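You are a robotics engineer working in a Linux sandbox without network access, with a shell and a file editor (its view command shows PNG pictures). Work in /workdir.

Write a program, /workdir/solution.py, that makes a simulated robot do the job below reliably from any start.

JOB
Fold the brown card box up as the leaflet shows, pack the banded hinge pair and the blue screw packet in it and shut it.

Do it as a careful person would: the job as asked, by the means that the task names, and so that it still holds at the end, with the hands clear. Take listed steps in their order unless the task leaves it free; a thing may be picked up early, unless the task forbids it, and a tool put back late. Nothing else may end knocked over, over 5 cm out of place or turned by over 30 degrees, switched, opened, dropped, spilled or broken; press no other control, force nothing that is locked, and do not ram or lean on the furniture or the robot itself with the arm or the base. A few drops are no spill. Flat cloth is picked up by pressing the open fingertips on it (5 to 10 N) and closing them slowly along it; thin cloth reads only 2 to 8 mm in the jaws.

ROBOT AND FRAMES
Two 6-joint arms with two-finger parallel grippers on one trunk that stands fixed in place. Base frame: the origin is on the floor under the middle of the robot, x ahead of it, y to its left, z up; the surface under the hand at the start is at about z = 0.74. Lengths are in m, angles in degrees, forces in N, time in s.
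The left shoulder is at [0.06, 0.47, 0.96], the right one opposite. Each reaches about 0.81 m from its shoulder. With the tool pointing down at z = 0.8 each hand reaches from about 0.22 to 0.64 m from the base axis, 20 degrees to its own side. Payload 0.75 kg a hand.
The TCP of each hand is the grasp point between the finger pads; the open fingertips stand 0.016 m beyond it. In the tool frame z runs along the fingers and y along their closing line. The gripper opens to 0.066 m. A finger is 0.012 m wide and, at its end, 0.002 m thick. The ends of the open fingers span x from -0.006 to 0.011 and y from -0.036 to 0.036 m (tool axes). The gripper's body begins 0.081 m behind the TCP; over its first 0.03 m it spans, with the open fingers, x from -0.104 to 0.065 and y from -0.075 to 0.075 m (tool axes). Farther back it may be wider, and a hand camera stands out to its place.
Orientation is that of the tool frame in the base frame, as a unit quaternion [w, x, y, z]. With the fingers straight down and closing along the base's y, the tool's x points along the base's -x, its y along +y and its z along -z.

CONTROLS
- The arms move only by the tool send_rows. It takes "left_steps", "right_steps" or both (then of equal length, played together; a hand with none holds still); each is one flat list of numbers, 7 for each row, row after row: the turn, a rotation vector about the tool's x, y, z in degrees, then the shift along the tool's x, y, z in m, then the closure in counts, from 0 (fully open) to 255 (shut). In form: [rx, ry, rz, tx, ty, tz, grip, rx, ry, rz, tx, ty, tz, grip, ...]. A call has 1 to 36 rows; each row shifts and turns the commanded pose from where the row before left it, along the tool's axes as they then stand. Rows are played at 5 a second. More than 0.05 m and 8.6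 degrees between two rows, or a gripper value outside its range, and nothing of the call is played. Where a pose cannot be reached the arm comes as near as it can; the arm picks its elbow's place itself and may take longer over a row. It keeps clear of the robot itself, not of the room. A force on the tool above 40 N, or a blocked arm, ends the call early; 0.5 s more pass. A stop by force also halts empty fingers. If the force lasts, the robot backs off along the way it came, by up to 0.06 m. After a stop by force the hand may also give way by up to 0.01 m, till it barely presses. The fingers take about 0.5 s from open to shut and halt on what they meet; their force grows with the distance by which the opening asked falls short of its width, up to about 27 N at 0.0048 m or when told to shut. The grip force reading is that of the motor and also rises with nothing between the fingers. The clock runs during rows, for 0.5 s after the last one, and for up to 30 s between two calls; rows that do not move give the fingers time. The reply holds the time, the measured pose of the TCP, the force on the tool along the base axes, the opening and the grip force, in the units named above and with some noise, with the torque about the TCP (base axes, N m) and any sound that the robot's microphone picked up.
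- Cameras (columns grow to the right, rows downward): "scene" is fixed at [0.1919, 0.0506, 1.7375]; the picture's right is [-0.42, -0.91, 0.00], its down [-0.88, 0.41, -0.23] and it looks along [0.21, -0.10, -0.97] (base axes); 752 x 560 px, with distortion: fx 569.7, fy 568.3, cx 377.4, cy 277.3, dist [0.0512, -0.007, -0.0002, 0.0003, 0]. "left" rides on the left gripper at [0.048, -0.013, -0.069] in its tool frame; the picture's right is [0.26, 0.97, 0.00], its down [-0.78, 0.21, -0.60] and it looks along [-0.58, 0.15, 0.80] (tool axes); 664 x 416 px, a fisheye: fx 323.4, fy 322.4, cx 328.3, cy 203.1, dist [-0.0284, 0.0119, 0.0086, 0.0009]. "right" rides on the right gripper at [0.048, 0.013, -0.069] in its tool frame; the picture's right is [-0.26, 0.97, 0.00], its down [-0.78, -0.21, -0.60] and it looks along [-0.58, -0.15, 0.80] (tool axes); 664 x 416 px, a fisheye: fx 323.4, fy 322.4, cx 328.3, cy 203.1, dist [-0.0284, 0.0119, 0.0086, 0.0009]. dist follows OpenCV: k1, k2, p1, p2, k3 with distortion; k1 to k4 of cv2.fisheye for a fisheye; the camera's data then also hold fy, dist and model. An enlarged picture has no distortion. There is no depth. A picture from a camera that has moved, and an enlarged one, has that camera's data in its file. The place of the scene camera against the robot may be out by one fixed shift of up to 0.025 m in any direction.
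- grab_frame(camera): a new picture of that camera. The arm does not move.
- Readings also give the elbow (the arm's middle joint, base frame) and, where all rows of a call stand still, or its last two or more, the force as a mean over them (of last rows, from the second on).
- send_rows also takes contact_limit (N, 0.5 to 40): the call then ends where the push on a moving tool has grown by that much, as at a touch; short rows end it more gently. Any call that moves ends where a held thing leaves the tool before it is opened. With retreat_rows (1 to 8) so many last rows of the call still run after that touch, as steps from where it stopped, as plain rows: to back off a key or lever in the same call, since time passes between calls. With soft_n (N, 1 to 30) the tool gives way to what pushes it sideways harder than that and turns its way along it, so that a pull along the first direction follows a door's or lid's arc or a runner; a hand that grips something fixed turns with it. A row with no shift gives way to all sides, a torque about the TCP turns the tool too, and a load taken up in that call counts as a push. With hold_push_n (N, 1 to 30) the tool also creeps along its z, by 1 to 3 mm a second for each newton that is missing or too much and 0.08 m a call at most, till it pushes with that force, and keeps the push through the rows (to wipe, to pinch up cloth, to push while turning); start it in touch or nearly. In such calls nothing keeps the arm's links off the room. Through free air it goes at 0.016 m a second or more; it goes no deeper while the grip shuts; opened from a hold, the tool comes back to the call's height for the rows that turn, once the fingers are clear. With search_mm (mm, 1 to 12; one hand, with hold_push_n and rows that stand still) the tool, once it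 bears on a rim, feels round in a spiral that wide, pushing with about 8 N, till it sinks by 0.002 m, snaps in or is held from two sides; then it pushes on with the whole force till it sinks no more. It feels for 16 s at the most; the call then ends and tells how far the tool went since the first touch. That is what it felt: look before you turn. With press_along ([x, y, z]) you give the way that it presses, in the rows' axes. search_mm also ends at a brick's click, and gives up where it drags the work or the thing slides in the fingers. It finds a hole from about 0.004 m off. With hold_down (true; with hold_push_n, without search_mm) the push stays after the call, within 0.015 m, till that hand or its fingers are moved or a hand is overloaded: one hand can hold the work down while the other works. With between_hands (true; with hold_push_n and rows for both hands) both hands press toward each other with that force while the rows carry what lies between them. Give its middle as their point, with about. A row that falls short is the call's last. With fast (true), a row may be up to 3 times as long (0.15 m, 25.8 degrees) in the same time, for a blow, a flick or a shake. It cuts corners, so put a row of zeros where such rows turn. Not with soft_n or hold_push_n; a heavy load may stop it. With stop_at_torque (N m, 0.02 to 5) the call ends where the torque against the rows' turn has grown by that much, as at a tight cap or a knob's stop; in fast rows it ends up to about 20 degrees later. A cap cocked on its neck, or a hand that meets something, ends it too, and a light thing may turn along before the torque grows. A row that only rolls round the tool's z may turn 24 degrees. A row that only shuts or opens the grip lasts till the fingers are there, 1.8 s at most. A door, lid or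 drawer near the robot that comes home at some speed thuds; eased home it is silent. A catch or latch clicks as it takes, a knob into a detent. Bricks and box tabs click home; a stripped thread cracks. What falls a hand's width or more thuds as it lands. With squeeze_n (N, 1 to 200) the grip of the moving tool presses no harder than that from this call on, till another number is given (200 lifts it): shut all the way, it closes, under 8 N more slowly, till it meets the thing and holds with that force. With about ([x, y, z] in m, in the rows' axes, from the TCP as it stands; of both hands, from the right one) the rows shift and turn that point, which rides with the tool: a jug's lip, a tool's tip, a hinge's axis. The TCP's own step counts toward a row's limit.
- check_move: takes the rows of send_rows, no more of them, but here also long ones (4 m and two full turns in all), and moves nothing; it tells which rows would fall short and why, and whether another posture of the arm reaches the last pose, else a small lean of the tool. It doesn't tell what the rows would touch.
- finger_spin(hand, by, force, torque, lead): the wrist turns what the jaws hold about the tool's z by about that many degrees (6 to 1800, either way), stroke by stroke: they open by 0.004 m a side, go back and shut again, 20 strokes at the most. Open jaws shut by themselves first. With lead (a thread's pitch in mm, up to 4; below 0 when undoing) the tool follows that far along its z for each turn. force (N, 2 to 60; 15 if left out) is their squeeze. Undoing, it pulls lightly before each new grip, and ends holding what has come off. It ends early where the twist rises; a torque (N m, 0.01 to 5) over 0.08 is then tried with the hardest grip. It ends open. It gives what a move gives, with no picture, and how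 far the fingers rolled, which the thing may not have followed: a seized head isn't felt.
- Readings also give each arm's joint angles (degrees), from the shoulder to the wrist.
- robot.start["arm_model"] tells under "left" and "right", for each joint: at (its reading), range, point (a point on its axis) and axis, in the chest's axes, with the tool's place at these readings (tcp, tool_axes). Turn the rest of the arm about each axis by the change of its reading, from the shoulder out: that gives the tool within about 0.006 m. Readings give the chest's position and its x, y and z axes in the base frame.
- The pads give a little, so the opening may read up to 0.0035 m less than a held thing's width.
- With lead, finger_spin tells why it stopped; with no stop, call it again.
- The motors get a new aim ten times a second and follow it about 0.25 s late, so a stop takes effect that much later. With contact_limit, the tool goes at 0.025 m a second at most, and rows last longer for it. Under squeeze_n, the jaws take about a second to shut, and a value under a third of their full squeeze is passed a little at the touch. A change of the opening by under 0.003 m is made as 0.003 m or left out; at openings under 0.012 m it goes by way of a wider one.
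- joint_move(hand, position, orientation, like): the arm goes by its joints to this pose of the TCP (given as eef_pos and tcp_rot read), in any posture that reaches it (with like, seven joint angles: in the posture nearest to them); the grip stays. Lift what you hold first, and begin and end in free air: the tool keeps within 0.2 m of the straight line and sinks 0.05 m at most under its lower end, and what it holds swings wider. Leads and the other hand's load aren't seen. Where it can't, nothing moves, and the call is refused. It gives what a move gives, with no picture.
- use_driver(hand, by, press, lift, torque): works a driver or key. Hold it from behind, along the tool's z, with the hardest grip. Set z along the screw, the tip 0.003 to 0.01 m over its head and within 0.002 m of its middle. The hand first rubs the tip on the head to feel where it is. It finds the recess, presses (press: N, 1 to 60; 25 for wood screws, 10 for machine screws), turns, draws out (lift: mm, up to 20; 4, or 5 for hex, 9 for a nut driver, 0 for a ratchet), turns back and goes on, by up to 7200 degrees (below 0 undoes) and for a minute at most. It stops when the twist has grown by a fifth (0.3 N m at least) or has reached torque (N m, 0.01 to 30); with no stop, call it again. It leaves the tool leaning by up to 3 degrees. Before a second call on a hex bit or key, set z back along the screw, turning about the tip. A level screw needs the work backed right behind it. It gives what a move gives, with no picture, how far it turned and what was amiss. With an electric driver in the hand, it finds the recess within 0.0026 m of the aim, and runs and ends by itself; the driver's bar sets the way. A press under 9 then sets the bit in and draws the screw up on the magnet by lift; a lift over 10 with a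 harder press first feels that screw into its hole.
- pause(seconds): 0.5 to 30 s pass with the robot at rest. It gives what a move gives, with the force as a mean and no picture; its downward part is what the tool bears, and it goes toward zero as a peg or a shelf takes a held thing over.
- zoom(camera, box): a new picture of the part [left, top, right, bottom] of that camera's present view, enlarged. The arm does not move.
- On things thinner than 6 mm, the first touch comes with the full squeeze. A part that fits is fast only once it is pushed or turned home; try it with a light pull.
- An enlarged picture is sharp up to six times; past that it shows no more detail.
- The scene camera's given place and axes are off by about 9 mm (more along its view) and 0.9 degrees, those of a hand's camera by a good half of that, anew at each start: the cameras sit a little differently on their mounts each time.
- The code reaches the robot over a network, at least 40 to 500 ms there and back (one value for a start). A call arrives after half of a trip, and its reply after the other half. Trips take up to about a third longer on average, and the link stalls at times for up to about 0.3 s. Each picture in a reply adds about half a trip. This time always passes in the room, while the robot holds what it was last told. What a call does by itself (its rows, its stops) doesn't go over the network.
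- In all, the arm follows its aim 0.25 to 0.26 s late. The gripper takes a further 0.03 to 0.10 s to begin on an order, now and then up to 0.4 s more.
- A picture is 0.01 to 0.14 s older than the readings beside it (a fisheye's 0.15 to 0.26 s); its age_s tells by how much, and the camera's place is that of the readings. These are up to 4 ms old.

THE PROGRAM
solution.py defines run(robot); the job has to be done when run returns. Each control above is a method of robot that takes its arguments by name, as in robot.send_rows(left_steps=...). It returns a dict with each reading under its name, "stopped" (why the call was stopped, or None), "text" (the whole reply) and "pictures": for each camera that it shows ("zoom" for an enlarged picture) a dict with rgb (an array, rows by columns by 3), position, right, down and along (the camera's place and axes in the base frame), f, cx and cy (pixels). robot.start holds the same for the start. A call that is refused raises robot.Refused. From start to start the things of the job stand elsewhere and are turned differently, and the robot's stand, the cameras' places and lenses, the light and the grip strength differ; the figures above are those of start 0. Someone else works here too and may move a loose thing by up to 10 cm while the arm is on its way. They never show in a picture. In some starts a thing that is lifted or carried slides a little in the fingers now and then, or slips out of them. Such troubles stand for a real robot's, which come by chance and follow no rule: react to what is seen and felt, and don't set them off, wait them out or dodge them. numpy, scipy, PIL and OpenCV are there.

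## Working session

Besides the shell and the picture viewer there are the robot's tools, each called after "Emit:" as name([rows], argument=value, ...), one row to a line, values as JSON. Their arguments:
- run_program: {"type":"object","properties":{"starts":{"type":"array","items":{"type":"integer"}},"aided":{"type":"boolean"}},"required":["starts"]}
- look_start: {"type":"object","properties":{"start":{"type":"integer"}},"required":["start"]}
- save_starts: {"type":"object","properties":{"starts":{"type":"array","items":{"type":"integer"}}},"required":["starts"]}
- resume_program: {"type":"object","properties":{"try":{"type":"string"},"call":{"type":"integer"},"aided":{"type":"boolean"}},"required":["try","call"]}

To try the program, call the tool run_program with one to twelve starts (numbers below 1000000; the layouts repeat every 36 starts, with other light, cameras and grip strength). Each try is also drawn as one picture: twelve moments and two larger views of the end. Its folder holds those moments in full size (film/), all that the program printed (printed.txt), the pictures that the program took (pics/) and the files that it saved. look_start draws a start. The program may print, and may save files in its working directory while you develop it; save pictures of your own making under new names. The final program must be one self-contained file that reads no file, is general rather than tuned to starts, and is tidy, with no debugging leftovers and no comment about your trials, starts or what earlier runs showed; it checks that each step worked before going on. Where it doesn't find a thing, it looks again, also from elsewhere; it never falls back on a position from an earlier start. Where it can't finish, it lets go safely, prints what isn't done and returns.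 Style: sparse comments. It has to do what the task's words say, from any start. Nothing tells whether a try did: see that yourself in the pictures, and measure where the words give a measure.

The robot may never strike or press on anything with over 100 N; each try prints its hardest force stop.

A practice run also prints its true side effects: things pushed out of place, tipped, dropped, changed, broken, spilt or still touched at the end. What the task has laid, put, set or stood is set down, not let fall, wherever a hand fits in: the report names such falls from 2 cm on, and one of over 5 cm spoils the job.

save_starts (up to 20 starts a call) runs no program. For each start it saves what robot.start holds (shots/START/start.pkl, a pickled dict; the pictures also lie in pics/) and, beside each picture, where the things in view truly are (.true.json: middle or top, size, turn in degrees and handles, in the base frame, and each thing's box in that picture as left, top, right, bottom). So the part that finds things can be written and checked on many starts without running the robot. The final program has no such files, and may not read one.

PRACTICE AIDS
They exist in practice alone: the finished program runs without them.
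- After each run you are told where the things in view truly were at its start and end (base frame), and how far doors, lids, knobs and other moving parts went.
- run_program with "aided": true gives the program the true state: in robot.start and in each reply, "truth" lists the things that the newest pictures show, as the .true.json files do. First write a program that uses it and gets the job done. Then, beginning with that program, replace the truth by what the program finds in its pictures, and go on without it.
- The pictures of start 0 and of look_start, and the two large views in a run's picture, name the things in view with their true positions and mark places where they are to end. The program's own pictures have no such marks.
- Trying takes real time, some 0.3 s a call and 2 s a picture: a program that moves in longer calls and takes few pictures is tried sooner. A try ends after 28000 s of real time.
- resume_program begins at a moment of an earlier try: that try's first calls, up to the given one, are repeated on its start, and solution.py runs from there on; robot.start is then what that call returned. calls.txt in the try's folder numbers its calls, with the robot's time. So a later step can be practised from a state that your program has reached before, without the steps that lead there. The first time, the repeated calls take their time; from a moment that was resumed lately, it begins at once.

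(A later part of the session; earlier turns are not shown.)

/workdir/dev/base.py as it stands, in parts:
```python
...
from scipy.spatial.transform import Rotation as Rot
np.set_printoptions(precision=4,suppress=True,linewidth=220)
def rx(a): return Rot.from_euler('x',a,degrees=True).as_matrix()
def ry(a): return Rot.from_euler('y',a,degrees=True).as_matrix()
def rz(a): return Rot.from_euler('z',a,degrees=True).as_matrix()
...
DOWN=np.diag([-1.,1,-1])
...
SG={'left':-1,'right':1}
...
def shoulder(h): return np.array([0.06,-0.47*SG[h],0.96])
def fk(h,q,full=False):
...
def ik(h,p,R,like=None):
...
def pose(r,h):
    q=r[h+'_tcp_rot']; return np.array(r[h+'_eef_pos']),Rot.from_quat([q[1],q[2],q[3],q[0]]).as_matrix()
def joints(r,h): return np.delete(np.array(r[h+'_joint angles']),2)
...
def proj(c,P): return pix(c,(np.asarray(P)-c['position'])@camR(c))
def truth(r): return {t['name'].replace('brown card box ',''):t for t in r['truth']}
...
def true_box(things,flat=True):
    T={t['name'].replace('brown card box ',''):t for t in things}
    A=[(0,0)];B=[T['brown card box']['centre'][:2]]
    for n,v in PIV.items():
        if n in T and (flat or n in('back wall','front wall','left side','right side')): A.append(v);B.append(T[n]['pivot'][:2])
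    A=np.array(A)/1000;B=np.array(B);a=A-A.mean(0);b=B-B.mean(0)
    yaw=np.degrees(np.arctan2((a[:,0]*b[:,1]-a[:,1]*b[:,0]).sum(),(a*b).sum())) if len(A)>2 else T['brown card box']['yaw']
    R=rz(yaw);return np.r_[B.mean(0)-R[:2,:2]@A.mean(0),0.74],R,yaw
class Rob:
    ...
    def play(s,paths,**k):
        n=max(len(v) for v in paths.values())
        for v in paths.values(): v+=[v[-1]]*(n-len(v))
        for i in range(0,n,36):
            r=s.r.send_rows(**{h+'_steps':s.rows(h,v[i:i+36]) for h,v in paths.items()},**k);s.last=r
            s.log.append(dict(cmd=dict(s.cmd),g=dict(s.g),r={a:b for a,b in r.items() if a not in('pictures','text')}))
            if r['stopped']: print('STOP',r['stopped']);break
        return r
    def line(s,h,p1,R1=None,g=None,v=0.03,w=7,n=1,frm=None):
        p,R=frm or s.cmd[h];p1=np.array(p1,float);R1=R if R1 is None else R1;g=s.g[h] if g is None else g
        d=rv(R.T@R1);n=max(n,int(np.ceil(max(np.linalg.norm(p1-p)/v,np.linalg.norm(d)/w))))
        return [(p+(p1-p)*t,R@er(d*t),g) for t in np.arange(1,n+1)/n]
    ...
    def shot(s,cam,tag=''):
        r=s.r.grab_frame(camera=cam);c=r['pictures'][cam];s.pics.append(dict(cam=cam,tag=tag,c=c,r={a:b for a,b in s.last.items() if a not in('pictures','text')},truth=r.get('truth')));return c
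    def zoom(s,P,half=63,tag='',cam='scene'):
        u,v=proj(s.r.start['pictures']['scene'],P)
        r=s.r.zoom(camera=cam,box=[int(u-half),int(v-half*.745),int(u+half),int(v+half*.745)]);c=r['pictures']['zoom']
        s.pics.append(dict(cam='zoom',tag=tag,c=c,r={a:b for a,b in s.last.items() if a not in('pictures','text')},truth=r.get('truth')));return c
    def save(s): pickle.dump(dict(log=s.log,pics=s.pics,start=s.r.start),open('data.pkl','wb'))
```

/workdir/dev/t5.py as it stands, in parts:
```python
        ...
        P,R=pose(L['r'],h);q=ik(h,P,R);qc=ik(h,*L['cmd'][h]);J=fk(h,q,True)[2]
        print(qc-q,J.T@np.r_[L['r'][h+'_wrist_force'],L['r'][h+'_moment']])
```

Emit:
run_program(starts=[25,8])

```text
start 25: the program ran to its end; ended at 77 s after 63 calls; force stops 0; side effects: none; picture: runs/007_start25/film.png
truly, at the start (base frame, m): brown card box middle [0.354, 0.162, 0.741], turned 1.0 degrees; banded hinge pair middle [0.326, -0.119, 0.749], turned -51.0 degrees; brown card box inside top [0.354, 0.164, 0.743], turned 1.0 degrees; blue screw packet middle [0.49, -0.056, 0.751], turned 145.0 degrees; steel rod middle [0.337, -0.268, 0.809], turned -90.0 degrees; brown card box back wall middle [0.352, 0.259, 0.741], turned to -0.0 degrees (shut 90.0, open 0.0); brown card box inner wall middle [0.358, 0.009, 0.741], turned to -0.0 degrees (shut 90.0, open 0.0); brown card box right back ear middle [0.463, 0.261, 0.741], turned to 0.0 degrees (shut 90.0, open 0.0); brown card box right side middle [0.466, 0.164, 0.741], turned to -0.0 degrees (shut 90.0, open 0.0); brown card box wall top middle [0.357, 0.037, 0.741], turned to -0.0 degrees (shut 90.0, open 0.0); lugged wing middle [0.405, -0.304, 0.805], turned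 90.0 degrees; brown card box front wall middle [0.356, 0.065, 0.741], turned to -0.0 degrees (shut 90.0, open 0.0); brown card box lid middle [0.35, 0.35, 0.741], turned to -0.0 degrees (shut 90.0, open 0.0); brass finial middle [0.274, -0.268, 0.769], turned -90.0 degrees; brown card box right lid wing middle [0.451, 0.355, 0.741], turned to 0.0 degrees (shut 90.0, open 0.0); brown card box left front ear middle [0.245, 0.062, 0.741], turned to -0.0 degrees (shut 90.0, open 0.0)
truly, at the end (base frame, m): brown card box middle [0.354, 0.162, 0.741], turned 1.0 degrees; banded hinge pair middle [0.326, -0.119, 0.749], turned -51.0 degrees; brown card box inside top [0.354, 0.164, 0.743], turned 1.0 degrees; blue screw packet middle [0.49, -0.056, 0.751], turned 145.0 degrees; brown card box right side middle [0.466, 0.164, 0.741], turned to -0.0 degrees (shut 90.0, open 0.0); brown card box front wall middle [0.356, 0.065, 0.741], turned to -0.0 degrees (shut 90.0, open 0.0); brown card box right front ear middle [0.468, 0.067, 0.741], turned to -0.0 degrees (shut 90.0, open 0.0); brown card box wall top middle [0.357, 0.037, 0.741], turned to -0.0 degrees (shut 90.0, open 0.0); brown card box back wall middle [0.352, 0.259, 0.741], turned to -0.0 degrees (shut 90.0, open 0.0); brown card box inner wall middle [0.358, 0.009, 0.741], turned to -0.0 degrees (shut 90.0, open 0.0); brown card box right back ear middle [0.463, 0.261, 0.741], turned to 0.0 degrees (shut 90.0, open 0.0); brown card box left side middle [0.243, 0.159, 0.741], turned to -0.0 degrees (shut 90.0, open 0.0); steel rod middle [0.337, -0.268, 0.809], turned -90.0 degrees; brown card box left front ear middle [0.245, 0.062, 0.741], turned to -0.0 degrees (shut 90.0, open 0.0); lugged wing middle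 [0.405, -0.304, 0.805], turned 90.0 degrees; brown card box left back ear middle [0.24, 0.255, 0.741], turned to 0.0 degrees (shut 90.0, open 0.0)
truly, parts that move: brown card box back wall turns from 90 (shut) to 0 (open) degrees: -0 at the start, -0 to -0 on the way, -0 at the end; brown card box inner wall turns from 90 (shut) to 0 (open) degrees: -0 at the start, -0 to -0 on the way, -0 at the end; brown card box right back ear turns from 90 (shut) to 0 (open) degrees: 0 at the start, 0 to 0 on the way, 0 at the end; brown card box right side turns from 90 (shut) to 0 (open) degrees: -0 at the start, -0 to -0 on the way, -0 at the end; brown card box wall top turns from 90 (shut) to 0 (open) degrees: -0 at the start, -0 to -0 on the way, -0 at the end; brown card box front wall turns from 90 (shut) to 0 (open) degrees: -0 at the start, -0 to -0 on the way, -0 at the end; brown card box lid turns from 90 (shut) to 0 (open) degrees: -0 at the start, -0 to -0 on the way, -0 at the end; brown card box right lid wing turns from 90 (shut) to 0 (open) degrees: 0 at the start, 0 to 0 on the way, 0 at the end

start 8: the program ran to its end; ended at 86 s after 63 calls; force stops 0; side effects: none; picture: runs/007_start8/film.png
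truly, at the start (base frame, m): brown card box middle [0.319, 0.019, 0.741], turned -8.0 degrees; banded hinge pair middle [0.394, -0.216, 0.749], turned -168.0 degrees; brown card box inside top [0.319, 0.021, 0.743], turned -8.0 degrees; blue screw packet middle [0.519, -0.212, 0.751], turned -133.0 degrees; steel rod middle [0.387, -0.368, 0.809], turned -90.0 degrees; lugged wing middle [0.455, -0.404, 0.805], turned 90.0 degrees; black coil spring middle [0.387, -0.428, 0.791], turned -90.0 degrees; brass finial middle [0.324, -0.368, 0.769], turned -90.0 degrees; parts board middle [0.389, -0.398, 0.765], turned -90.0 degrees; brass tension collar middle [0.324, -0.428, 0.755], turned -90.0 degrees; brown card box back wall middle [0.332, 0.115, 0.741], turned to -0.0 degrees (shut 90.0, open 0.0); brown card box right back ear middle [0.442, 0.099, 0.741], turned to 0.0 degrees (shut 90.0, open 0.0); brown card box right side middle [0.429, 0.004, 0.741], turned to -0.0 degrees (shut 90.0, open 0.0); brown card box lid middle [0.344, 0.206, 0.741], turned to -0.0 degrees (shut 90.0, open 0.0); brown card box left back ear middle [0.221, 0.13, 0.741], turned to 0.0 degrees (shut 90.0, open 0.0); brown card box left side middle [0.208, 0.034, 0.741], turned to -0.0 degrees (shut 90.0, open 0.0)
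truly, at the end (base frame, m): brown card box middle [0.319, 0.019, 0.741], turned -8.0 degrees; banded hinge pair middle [0.394, -0.216, 0.749], turned -168.0 degrees; brown card box inside top [0.319, 0.021, 0.743], turned -8.0 degrees; blue screw packet middle [0.519, -0.212, 0.751], turned -133.0 degrees; brown card box back wall middle [0.332, 0.115, 0.741], turned to -0.0 degrees (shut 90.0, open 0.0); brown card box right back ear middle [0.442, 0.099, 0.741], turned to 0.0 degrees (shut 90.0, open 0.0); brown card box lid middle [0.344, 0.206, 0.741], turned to -0.0 degrees (shut 90.0, open 0.0); brown card box right lid wing middle [0.445, 0.195, 0.741], turned to 0.0 degrees (shut 90.0, open 0.0); brown card box right side middle [0.429, 0.004, 0.741], turned to -0.0 degrees (shut 90.0, open 0.0); brown card box right front ear middle [0.416, -0.093, 0.741], turned to -0.0 degrees (shut 90.0, open 0.0); brown card box left back ear middle [0.221, 0.13, 0.741], turned to 0.0 degrees (shut 90.0, open 0.0); brown card box left lid wing middle [0.245, 0.222, 0.741], turned to 0.0 degrees (shut 90.0, open 0.0); brown card box front wall middle [0.305, -0.077, 0.741], turned to -0.0 degrees (shut 90.0, open 0.0); brown card box lid flap middle [0.356, 0.292, 0.741], turned to 0.0 degrees (shut 90.0, open 0.0); brown card box wall top middle [0.302, -0.105, 0.741], turned to -0.0 degrees (shut 90.0, open 0.0); brown card box inner wall middle [0.298, -0.132, 0.741], turned to -0.0 degrees (shut 90.0, open 0.0)
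truly, parts that move: brown card box back wall turns from 90 (shut) to 0 (open) degrees: -0 at the start, -0 to -0 on the way, -0 at the end; brown card box right back ear turns from 90 (shut) to 0 (open) degrees: 0 at the start, 0 to 0 on the way, 0 at the end; brown card box right side turns from 90 (shut) to 0 (open) degrees: -0 at the start, -0 to -0 on the way, -0 at the end; brown card box lid turns from 90 (shut) to 0 (open) degrees: -0 at the start, -0 to -0 on the way, -0 at the end; brown card box left back ear turns from 90 (shut) to 0 (open) degrees: 0 at the start, 0 to 0 on the way, 0 at the end; brown card box left side turns from 90 (shut) to 0 (open) degrees: -0 at the start, -0 to -0 on the way, -0 at the end; brown card box lid flap turns from 90 (shut) to 0 (open) degrees: 0 at the start, 0 to 0 on the way, 0 at the end; brown card box left lid wing turns from 90 (shut) to 0 (open) degrees: 0 at the start, 0 to 0 on the way, 0 at the end
```

```bash
cd /workdir; cat > dev/plot.py <<'E'
import numpy as np,cv2
def panel(series,title='',W=330,H=220):
    im=np.full((H,W,3),255,np.uint8);X=np.concatenate([s[0] for s in series]);Y=np.concatenate([s[1] for s in series])
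    x0,x1,y0,y1=X.min(),X.max()+1e-9,Y.min(),Y.max()+1e-9
    f=lambda x,y:(int(40+(x-x0)/(x1-x0)*(W-50)),int(H-18-(y-y0)/(y1-y0)*(H-38)))
    cv2.line(im,f(x0,0),f(x1,0),(200,200,200));cv2.line(im,f(0,y0),f(0,y1),(200,200,200))
    for s,c in zip(series,[(200,0,0),(0,0,220),(0,150,0),(0,130,220),(160,0,160),(0,0,0)]*9):
        for x,y in zip(s[0],s[1]): cv2.circle(im,f(x,y),2,c,-1)
        if len(s)>2: cv2.polylines(im,[np.array([f(x,y) for x,y in zip(s[0],s[1])])],False,c)
    for t,p in((title,(45,12)),(f'{y1:.2f}',(0,24)),(f'{y0:.2f}',(0,H-18)),(f'{x0:.2f}',(40,H-4)),(f'{x1:.2f}',(W-50,H-4))): cv2.putText(im,t,p,0,0.4,(0,0,0))
    return im
E
cat > dev/t6.py <<'E'
import sys;sys.path.insert(0,'/workdir/dev')
from base import *
from plot import panel
rows=[]
for run in('007_start25','007_start8'):
  D=pickle.load(open(f'runs/{run}/data.pkl','rb'))
  for h in SG:
    L=D['log'];q=np.array([joints(l['r'],h) for l in L]);qc=np.array([ik(h,*l['cmd'][h]) for l in L])
    e=(qc-q)[1:];dq=np.diff(q,axis=0);g=np.arange(1,len(L))//21;ok=np.arange(1,len(L))%21>0
    rows.append(np.hstack([panel([(dq[(g==k)&ok,j],e[(g==k)&ok,j]) for k in range(3)],f'{run} {h} j{j}') for j in range(6)]))
cv2.imwrite('/tmp/a.png',np.vstack(rows))
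E
python3 dev/t6.py
```

```text
(no output)
```

View /tmp/a.png

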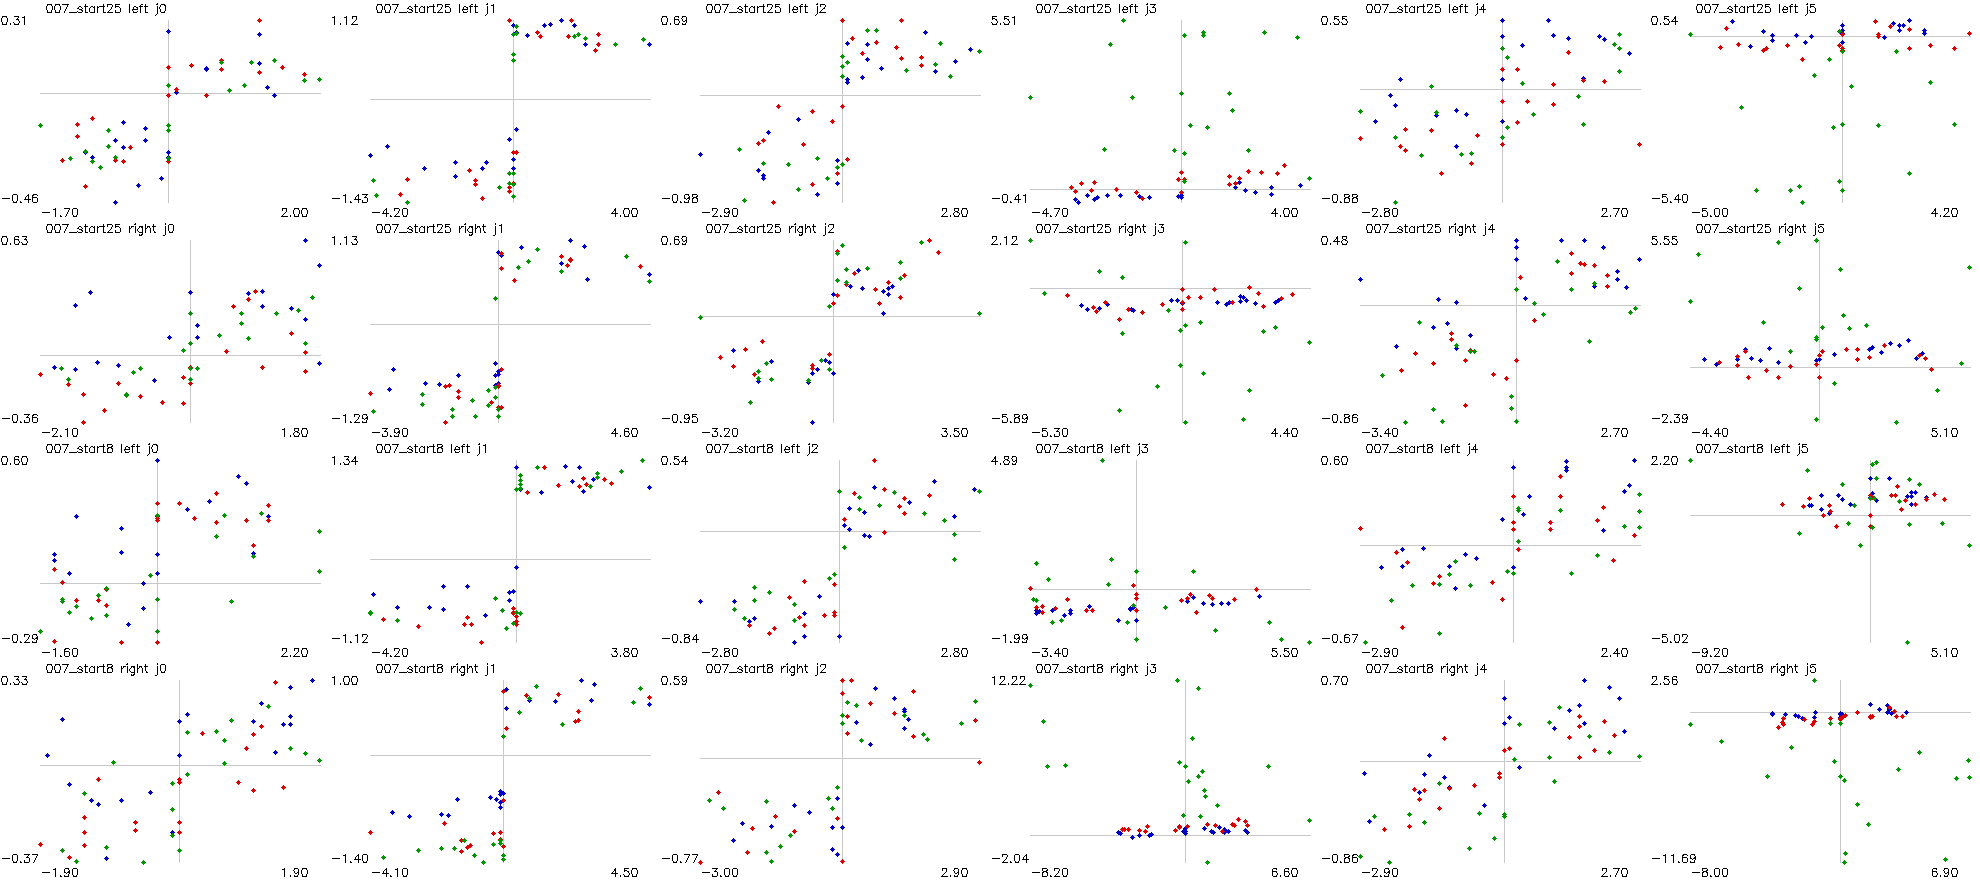

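```bash
cd /workdir; cat >> dev/base.py <<'E'
BAND=np.array([0.17,1.0,0.42,0.12,0.27,0.15]);SAG=np.array([0,-0.1,-0.1,0,0,0])
TIP=np.array([0.0025,0,0.016])
def tool(az,tilt,roll=0):
    "fingers point toward azimuth az, tilt from the vertical; roll 0: tool y level, fisheye below"
    return rz(az)@ry(-tilt)@DOWN@rz(roll)
class Ctl(Rob):
    def __init__(s,robot,off):
        super().__init__(robot);s.off={h:np.array(off[h],float) for h in SG};s.sg={h:np.zeros(6) for h in SG};s.bias={h:np.zeros(6) for h in SG}
        s.q={h:joints(robot.start,h) for h in SG};s.at={h:s.true(h) for h in SG};s.dz={h:np.zeros(3) for h in SG}
    def true(s,h):
        P,R=pose(s.last,h);p,R=fk(h,ik(h,P,R,joints(s.last,h))+s.off[h]);return p+R@TIP+getattr(s,'dz',{h:0})[h],R
    def comp(s,h,path):
        out=[]
        for p,R,g in path:
            q=ik(h,p-R@TIP-s.dz[h],R,s.q[h]+s.off[h]);assert q is not None,(h,p)
            q=q-s.off[h];s.sg[h]=np.clip(s.sg[h]+(q-s.q[h])/0.08,-1,1);s.q[h]=q;s.at[h]=(p,R)
            out.append((*fk(h,q+BAND*s.sg[h]+SAG+s.bias[h]),g))
        return out
    def seg(s,h,*way,v=0.025,w=6,n=1):
        out=[];frm=s.at[h];g=s.g[h]
        for x in way:
            g=x[2] if len(x)>2 else g;out+=s.line(h,x[0],x[1],g,v,w,n,frm);frm=out[-1][:2]
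        return out
    def do(s,**k):
        paths={h:k.pop(h) for h in SG if h in k};return s.play({h:s.comp(h,v) for h,v in paths.items()},**k)
    def mv(s,h,*way,v=0.025,w=6,n=1,**k): return s.do(**{h:s.seg(h,*way,v=v,w=w,n=n)},**k)
    def err(s,h): return (s.true(h)[0]-s.at[h][0])*1000
    def angles(s): return {n:t['now'] for n,t in truth(s.last).items() if abs(t.get('now',0))>0.9}
E
cat > solution.py <<'E'
import sys;sys.path.insert(0,'/workdir/dev')
from base import *
np.set_printoptions(precision=1)
def run(robot):
    b=Ctl(robot,{'left':[-0.84,-0.38,0.43,2.25,0.49,4.42],'right':[-0.36,0.1,-0.75,1.01,1.49,2.87]})
    c,B,yaw=true_box(robot.start['truth']);W=lambda x,y,z:c+B@[x,y,z]/1000
    def rep(t,h): print(t,h,'err',b.err(h),'F',b.last[h+'_wrist_force'],b.last[h+'_moment'],b.angles(),truth(b.last)['brown card box']['centre'],truth(b.last)['brown card box']['yaw'])
    RH=B@tool(90,45);RL=B@ry(10)@tool(-90,25)
    b.do(left=b.seg('left',(W(112,35,120),RL,0)),right=b.seg('right',(W(0,-55,40),RH,0)))
    for z in(20,12,6,0,-6,-12,-18): b.mv('right',(W(0,-55,z),RH),v=0.01);rep(f'hold {z}','right')
    F=lambda x,z:(W(x,35,z)+RL@[0,0.033,0]*-np.sign((B.T@RL[:,1])[0]),RL)
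    for z in(30,12,6,3,0,-3,-6): b.mv('left',F(148,z),v=0.015);rep(f'down {z}','left')
    b.shot('left');b.zoom(W(90,0,20),90)
    b.mv('left',F(148,-2))
    for x in(142,138,134,131): b.mv('left',F(x,-2),v=0.004);rep(f'in {x}','left')
    b.shot('left')
    arc=lambda a,r:F(86.5+r*np.cos(np.radians(a)),1.5+r*np.sin(np.radians(a)))
    for a in(4,10,20,30): b.mv('left',arc(a,45),v=0.003);rep(f'arc {a}','left')
    b.shot('left');b.zoom(W(90,0,20),90)
    for a in(45,60,75,90): b.mv('left',arc(a,42),v=0.006);rep(f'arc {a}','left')
    b.save()
E
sed -i 's/np.set_printoptions(precision=4/np.set_printoptions(precision=4/' dev/base.py
```

```text
(no output)
```

Emit:
run_program(starts=[25], aided=true)

```text
start 25: the program ran to its end; ended at 30 s after 33 calls; force stops 0; side effects: pk box is still touched; picture: runs/008_start25/film.png
truly, at the start (base frame, m): brown card box middle [0.354, 0.162, 0.741], turned 1.0 degrees; banded hinge pair middle [0.326, -0.119, 0.749], turned -51.0 degrees; brown card box inside top [0.354, 0.164, 0.743], turned 1.0 degrees; blue screw packet middle [0.49, -0.056, 0.751], turned 145.0 degrees; steel rod middle [0.337, -0.268, 0.809], turned -90.0 degrees; brown card box back wall middle [0.352, 0.259, 0.741], turned to -0.0 degrees (shut 90.0, open 0.0); brown card box inner wall middle [0.358, 0.009, 0.741], turned to -0.0 degrees (shut 90.0, open 0.0); brown card box right back ear middle [0.463, 0.261, 0.741], turned to 0.0 degrees (shut 90.0, open 0.0); brown card box right side middle [0.466, 0.164, 0.741], turned to -0.0 degrees (shut 90.0, open 0.0); brown card box wall top middle [0.357, 0.037, 0.741], turned to -0.0 degrees (shut 90.0, open 0.0); lugged wing middle [0.405, -0.304, 0.805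], turned 90.0 degrees; brown card box front wall middle [0.356, 0.065, 0.741], turned to -0.0 degrees (shut 90.0, open 0.0); brown card box lid middle [0.35, 0.35, 0.741], turned to -0.0 degrees (shut 90.0, open 0.0); brass finial middle [0.274, -0.268, 0.769], turned -90.0 degrees; brown card box right lid wing middle [0.451, 0.355, 0.741], turned to 0.0 degrees (shut 90.0, open 0.0); brown card box left front ear middle [0.245, 0.062, 0.741], turned to -0.0 degrees (shut 90.0, open 0.0)
truly, at the end (base frame, m): brown card box middle [0.353, 0.171, 0.742], turned 2.0 degrees; banded hinge pair middle [0.326, -0.119, 0.749], turned -51.0 degrees; brown card box inside top [0.353, 0.173, 0.743], turned 2.0 degrees; blue screw packet middle [0.49, -0.056, 0.751], turned 145.0 degrees; brown card box front wall middle [0.357, 0.074, 0.742], turned to 0.5 degrees (shut 90.0, open 0.0); brown card box wall top middle [0.357, 0.046, 0.742], turned to -0.0 degrees (shut 90.0, open 0.0); brown card box right side middle [0.465, 0.175, 0.742], turned to 0.0 degrees (shut 90.0, open 0.0); brown card box inner wall middle [0.358, 0.018, 0.742], turned to -0.0 degrees (shut 90.0, open 0.0); brown card box right front ear middle [0.468, 0.077, 0.741], turned to 0.0 degrees (shut 90.0, open 0.0); brown card box right back ear middle [0.462, 0.271, 0.742], turned to 0.0 degrees (shut 90.0, open 0.0); brown card box back wall middle [0.35, 0.268, 0.742], turned to -0.0 degrees (shut 90.0, open 0.0); brown card box left front ear middle [0.245, 0.07, 0.742], turned to 0.4 degrees (shut 90.0, open 0.0); brown card box left side middle [0.242, 0.167, 0.742], turned to 0.0 degrees (shut 90.0, open 0.0); brown card box right lid wing middle [0.448, 0.365, 0.742], turned to 0.0 degrees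 (shut 90.0, open 0.0); brown card box lid middle [0.347, 0.359, 0.742], turned to 0.1 degrees (shut 90.0, open 0.0); brown card box left back ear middle [0.239, 0.263, 0.742], turned to -0.0 degrees (shut 90.0, open 0.0)
truly, parts that move: brown card box back wall turns from 90 (shut) to 0 (open) degrees: -0 at the start, -0.3 to -0 on the way, -0 at the end; brown card box inner wall turns from 90 (shut) to 0 (open) degrees: -0 at the start, -0 to -0 on the way, -0 at the end; brown card box right back ear turns from 90 (shut) to 0 (open) degrees: 0 at the start, 0 to 0 on the way, 0 at the end; brown card box right side turns from 90 (shut) to 0 (open) degrees: -0 at the start, -0 to 8.9 on the way, 0 at the end; brown card box wall top turns from 90 (shut) to 0 (open) degrees: -0 at the start, -0 to -0 on the way, -0 at the end; brown card box front wall turns from 90 (shut) to 0 (open) degrees: -0 at the start, -0 to 0.5 on the way, 0.5 at the end; brown card box lid turns from 90 (shut) to 0 (open) degrees: -0 at the start, -0 to 0.1 on the way, 0.1 at the end; brown card box right lid wing turns from 90 (shut) to 0 (open) degrees: 0 at the start, 0 to 0 on the way, 0 at the end
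0.162, 0.741] 1.0
hold 6 right err [ 2.8 -0.1  0.7] F [-2.5, -5.1, 4.5] [-0.03, 0.16, 0.13] {} [0.355, 0.163, 0.742] 1.0
hold 0 right err [4.2 2.1 6.5] F [-1.6, -3.1, 6.2] [0.0, 0.21, 0.14] {} [0.355, 0.164, 0.741] 1.0
hold -6 right err [ 8.2  3.  12.4] F [-0.6, -6.9, 11.9] [-0.01, 0.4, 0.24] {} [0.355, 0.164, 0.741] 1.0
hold -12 right err [ 9.8  4.4 18.5] F [-2.0, -7.6, 13.9] [-0.01, 0.5, 0.22] {} [0.355, 0.166, 0.741] 1.0
hold -18 right err [11.9  6.6 24.2] F [-2.9, -9.9, 17.8] [-0.02, 0.6, 0.27] {} [0.356, 0.168, 0.741] 1.0
down 30 left err [-0.5 -0.9 -0.5] F [0.7, -0.9, 2.2] [0.04, 0.11, -0.04] {} [0.356, 0.169, 0.741] 1.0
down 12 left err [-1.7 -0.6 -0.8] F [-0.5, -0.4, 2.1] [0.03, 0.06, -0.05] {} [0.356, 0.169, 0.741] 1.0
down 6 left err [-3.   0.1 -1.9] F [-4.3, 2.2, 3.9] [0.08, 0.06, -0.01] {} [0.356, 0.169, 0.741] 1.0
down 3 left err [-2.3 -0.1  1. ] F [-8.8, 4.5, 7.6] [0.13, -0.1, 0.08] {} [0.356, 0.169, 0.741] 1.0
down 0 left err [-0.7 -0.6  3.7] F [-9.1, 5.2, 10.8] [0.18, 0.01, 0.08] {} [0.356, 0.169, 0.741] 1.0
down -3 left err [ 0.3 -1.1  6.7] F [-12.0, 6.3, 13.8] [0.2, -0.06, 0.13] {} [0.356, 0.169, 0.741] 1.0
down -6 left err [ 0.7 -1.2  9.3] F [-16.5, 10.3, 20.3] [0.28, -0.19, 0.21] {} [0.356, 0.169, 0.741] 1.0
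in 142 left err [ 6.5 -1.6  5.3] F [5.3, 0.8, 5.2] [0.08, -0.1, 0.03] {} [0.356, 0.169, 0.741] 1.0
in 138 left err [ 7.5 -1.3  5. ] F [8.2, -1.7, 3.0] [0.06, -0.14, -0.06] {} [0.356, 0.169, 0.741] 1.0
in 134 left err [ 8.  -1.1  5.2] F [8.2, -1.3, 1.3] [0.13, 0.26, -0.15] {} [0.356, 0.169, 0.741] 1.0
in 131 left err [ 7.7 -1.   5.2] F [8.5, -0.9, 2.4] [0.02, -0.19, -0.05] {} [0.356, 0.169, 0.741] 1.0
arc 4 left err [ 4.   0.3 -1. ] F [8.8, -1.2, -1.7] [0.03, -0.24, 0.02] {} [0.356, 0.17, 0.741] 1.0
arc 10 left err [ 3.2  1.4 -3.4] F [10.2, 0.2, -3.6] [-0.03, -0.22, 0.12] {'right side': 2.5} [0.355, 0.17, 0.741] 1.0
arc 20 left err [ 3.9  2.6 -5.1] F [9.8, -0.4, -4.2] [-0.01, -0.21, 0.11] {'right side': 8.9} [0.354, 0.17, 0.742] 2.0
arc 30 left err [-1.4  0.1 -4.5] F [4.5, -2.8, -3.1] [0.04, -0.12, 0.01] {} [0.353, 0.171, 0.742] 2.0
arc 45 left err [-0.6 -0.7 -4.2] F [5.6, -2.5, -2.6] [0.02, 0.05, -0.06] {} [0.353, 0.171, 0.742] 2.0
arc 60 left err [-0.9 -1.  -4.4] F [5.0, -1.9, -1.7] [0.03, 0.14, -0.08] {} [0.353, 0.171, 0.742] 2.0
arc 75 left err [-0.7  0.6 -3.1] F [5.2, -2.7, -2.3] [0.02, 0.08, -0.06] {} [0.353, 0.171, 0.742] 2.0
arc 90 left err [-0.6 -0.4 -3.6] F [5.2, -1.9, -2.2] [0.04, 0.01, -0.04] {} [0.353, 0.171, 0.742] 2.0
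```

```bash
cd /workdir; cat > dev/show.py <<'E'
import sys,glob,cv2,numpy as np
run=sys.argv[1];sel=sys.argv[2:] 
f=sorted(x for x in glob.glob(f'/workdir/runs/{run}*/pics/*.png') if '/000_' not in x)
if sel: f=[f[int(i)] for i in sel]
ims=[]
for x in f:
    m=cv2.imread(x);m=cv2.resize(m,(560,int(m.shape[0]*560/m.shape[1])),interpolation=cv2.INTER_AREA);o=np.zeros((420,560,3),np.uint8);o[:len(m)]=m[:420];cv2.putText(o,x.split('/')[-1][:-4],(4,16),0,0.6,(0,255,255),2);ims.append(o)
n=2 if len(ims) in(2,4) else 3
while len(ims)%n: ims.append(ims[0]*0)
cv2.imwrite('/tmp/a.png',np.vstack([np.hstack(ims[i:i+n]) for i in range(0,len(ims),n)]))
E
python3 dev/show.py 008; head -3 runs/008*/printed.txt
```

```text
hold 20 right err [ 1.9 -1.2 -2.2] F [-2.1, -3.7, 2.0] [-0.01, 0.04, 0.07] {} [0.354, 0.162, 0.741] 1.0
hold 12 right err [ 2.2 -1.3 -1.9] F [-2.4, -4.0, 2.3] [-0.06, 0.06, 0.1] {} [0.354, 0.162, 0.741] 1.0
hold 6 right err [ 2.8 -0.1  0.7] F [-2.5, -5.1, 4.5] [-0.03, 0.16, 0.13] {} [0.355, 0.163, 0.742] 1.0
```

View /tmp/a.png

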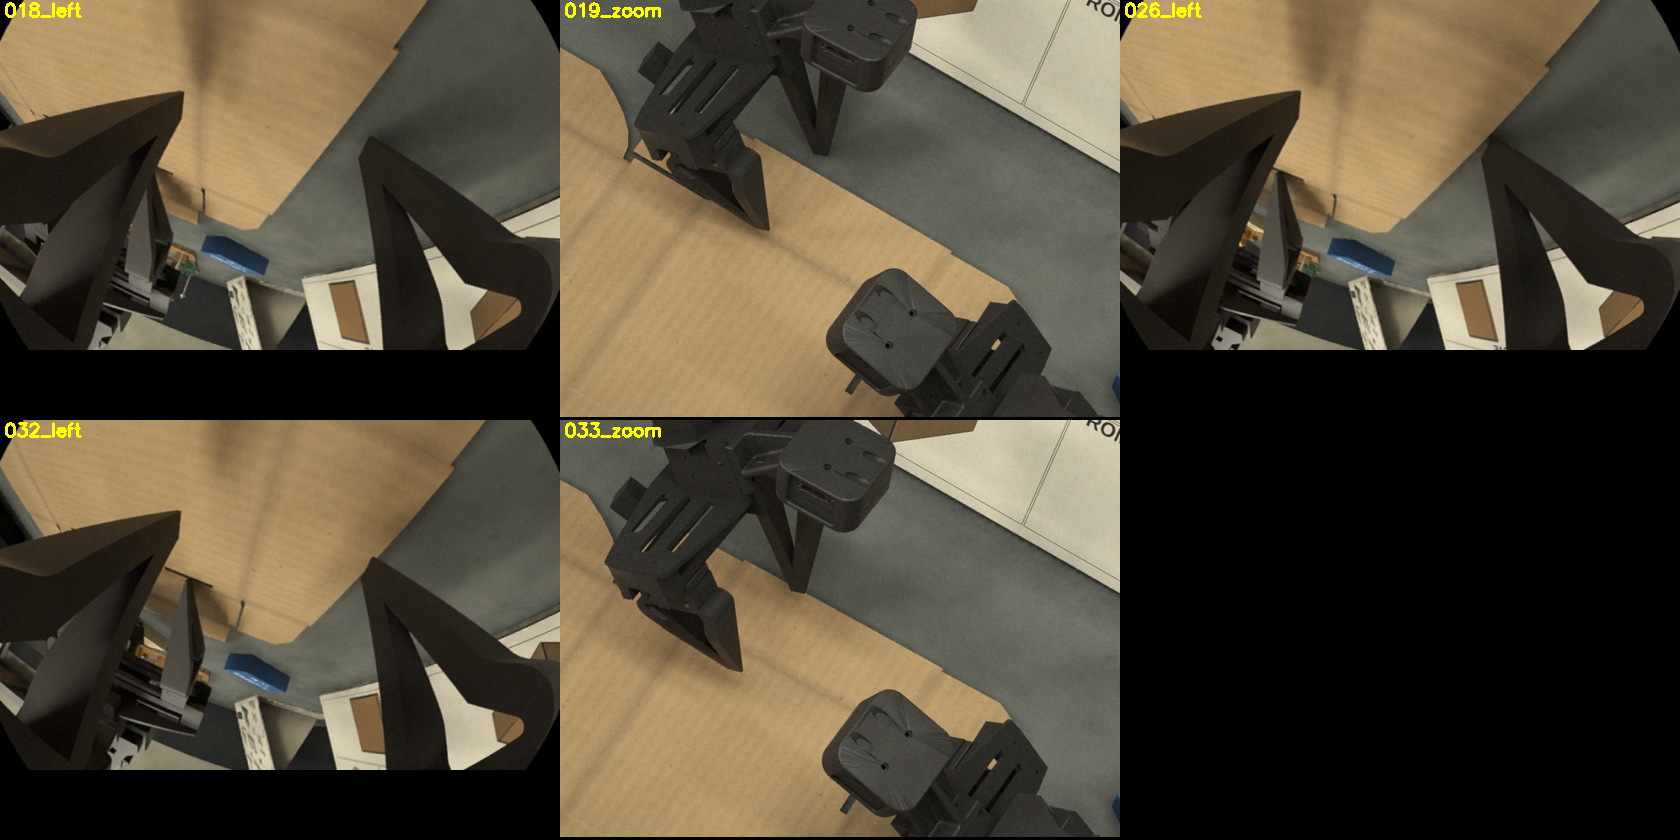

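```bash
cd /workdir; cat > dev/t7.py <<'E'
import sys;sys.path.insert(0,'/workdir/dev')
from base import *
from plot import panel
rows=[]
for run in sys.argv[1:]:
  D=pickle.load(open(f'runs/{run}/data.pkl','rb'))
  for h in SG:
    L=D['log'];q=np.array([joints(l['r'],h) for l in L]);qc=np.array([ik(h,*l['cmd'][h]) for l in L])
    tau=np.array([fk(h,a,True)[2].T@np.r_[l['r'][h+'_wrist_force'],l['r'][h+'_moment']] for a,l in zip(q,L)]);e=qc-q
    rows.append(np.hstack([panel([(e[:,j],-tau[:,j])],f'{run} {h} j{j}') for j in range(6)]))
cv2.imwrite('/tmp/a.png',np.vstack(rows))
E
python3 dev/t7.py 008_start25 007_start8
```

```text
(no output)
```

View /tmp/a.png

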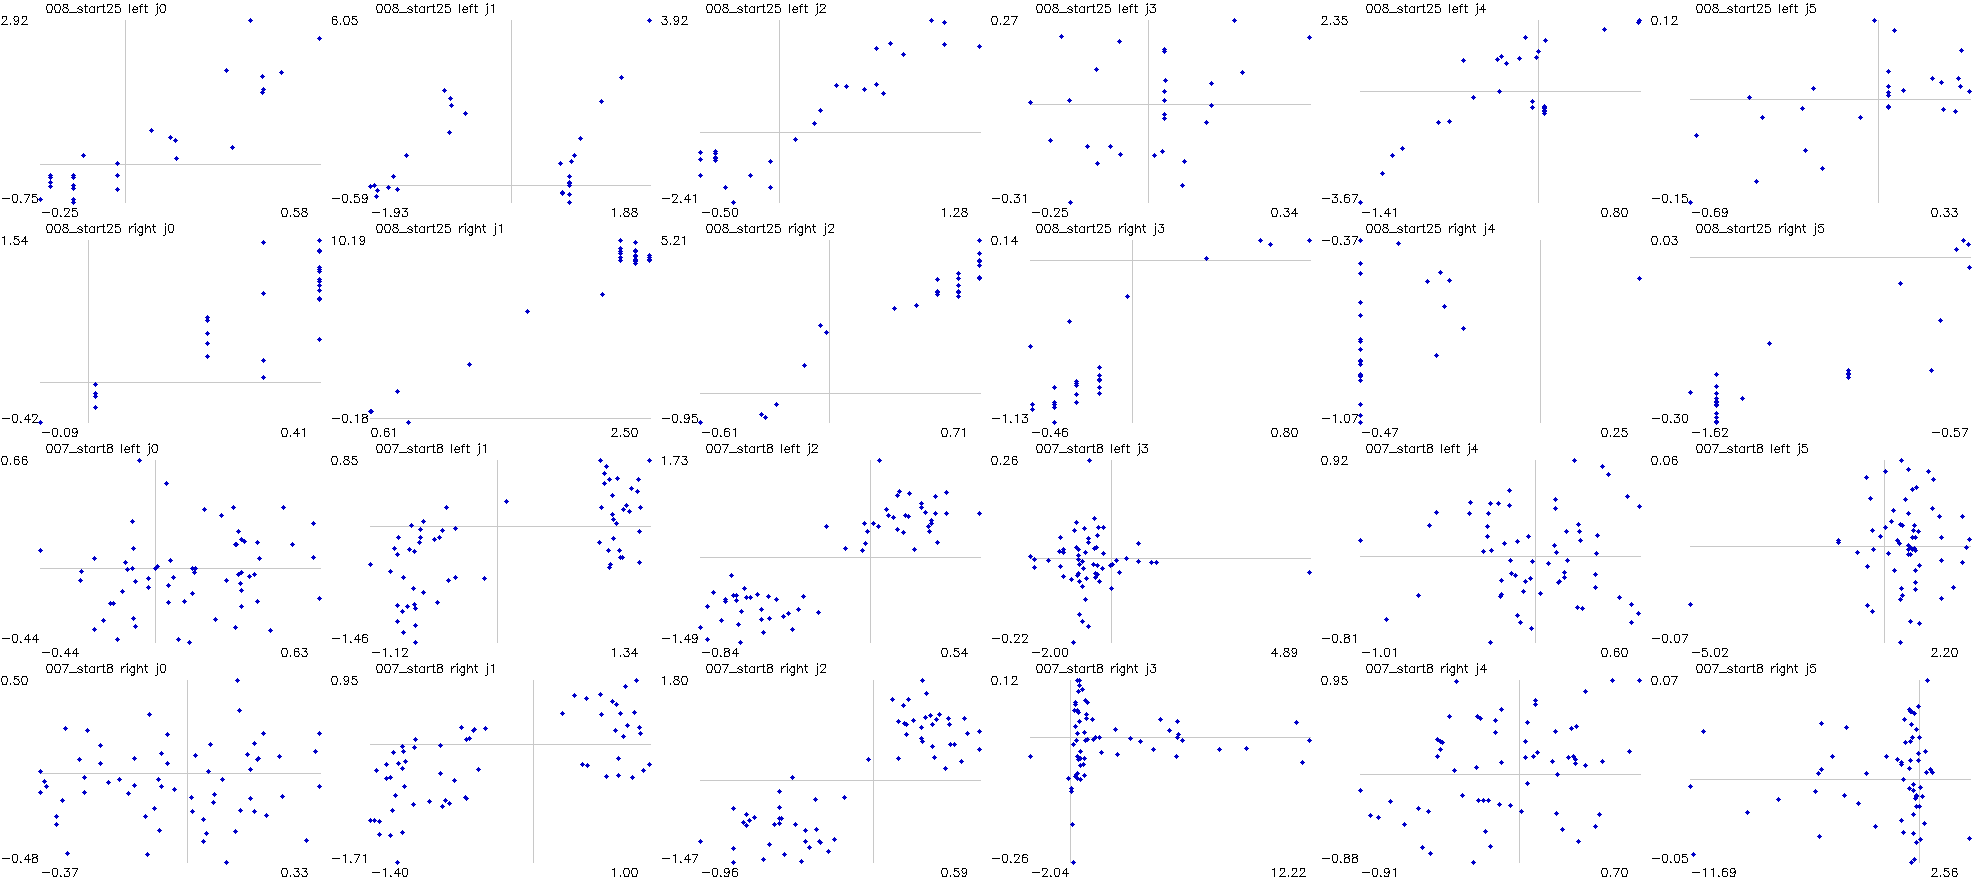

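```bash
cd /workdir; cat > dev/t8.py <<'E'
import sys;sys.path.insert(0,'/workdir/dev')
from boxm import *
out=[]
for i in range(36):
    s=pickle.load(open(f'shots/{i}/start.pkl','rb'));T={}
    for c in ['scene','left','right']:
        for t in json.load(open(f'shots/{i}/pics/000_{c}.true.json'))['things']: T[t['name']]=t
    print(i,T.get('steel rod',{}).get('centre'),[ (T[n]['centre'],T[n]['size'],T[n]['yaw']) for n in('leaflet','parts board') if n in T and (n=='leaflet' or i==1)],end='; ')
    k=300;xs,ys=np.meshgrid(np.arange(0.85*k,0.1*k,-1)/k,np.arange(0.65*k,-0.45*k,-1)/k,indexing='ij');c=s['pictures']['scene']
    uv=proj(c,np.stack([xs,ys,xs*0+0.74],-1)).astype(np.float32);im=cv2.remap(c['rgb'][...,::-1],uv[...,0],uv[...,1],cv2.INTER_LINEAR)
    im=(255*(im/255.)**.75).astype(np.uint8)
    for h in SG: cv2.circle(im,(int((0.65-shoulder(h)[1])*k),int((0.85-0.06)*k)),int(.6*k),(0,255,255),1)
    cv2.putText(im,str(i),(5,20),0,0.7,(0,255,255),2);out.append(im)
cv2.imwrite('/tmp/a.png',np.vstack([np.hstack(out[r*6:r*6+6]) for r in range(6)]))
E
python3 dev/t8.py
```

```text
0 [0.437, -0.368, 0.809] []; 1 [0.387, -0.318, 0.809] [([0.389, -0.348, 0.765], [0.124, 0.184, 0.05], -90.0)]; 2 [0.387, -0.268, 0.809] []; 3 [0.437, -0.318, 0.809] []; 4 [0.387, -0.368, 0.809] []; 5 [0.437, -0.318, 0.809] []; 6 [0.387, -0.268, 0.809] []; 7 [0.437, -0.722, 0.809] []; 8 [0.387, -0.368, 0.809] []; 9 [0.387, -0.722, 0.809] []; 10 [0.387, -0.268, 0.809] []; 11 [0.487, -0.168, 0.809] []; 12 [0.437, -0.268, 0.809] []; 13 [0.437, -0.268, 0.809] []; 14 [0.387, -0.822, 0.809] []; 15 [0.387, -0.672, 0.809] [([0.683, -0.42, 0.873], [0.42, 0.193, 0.265], -90.0)]; 16 [0.387, -0.368, 0.809] []; 17 [0.437, -0.218, 0.809] []; 18 [0.437, -0.318, 0.809] []; 19 [0.437, -0.722, 0.809] []; 20 [0.437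, -0.318, 0.809] []; 21 [0.387, -0.368, 0.809] []; 22 [0.387, -0.368, 0.809] []; 23 [0.337, -0.318, 0.809] []; 24 [0.387, -0.268, 0.809] []; 25 [0.337, -0.268, 0.809] []; 26 [0.437, -0.218, 0.809] []; 27 [0.387, -0.168, 0.809] []; 28 [0.437, -0.318, 0.809] []; 29 [0.437, -0.218, 0.809] []; 30 [0.437, -0.368, 0.809] []; 31 [0.337, -0.672, 0.809] []; 32 [0.437, -0.218, 0.809] []; 33 None []; 34 [0.387, -0.722, 0.809] []; 35 [0.437, -0.722, 0.809] []; 
```

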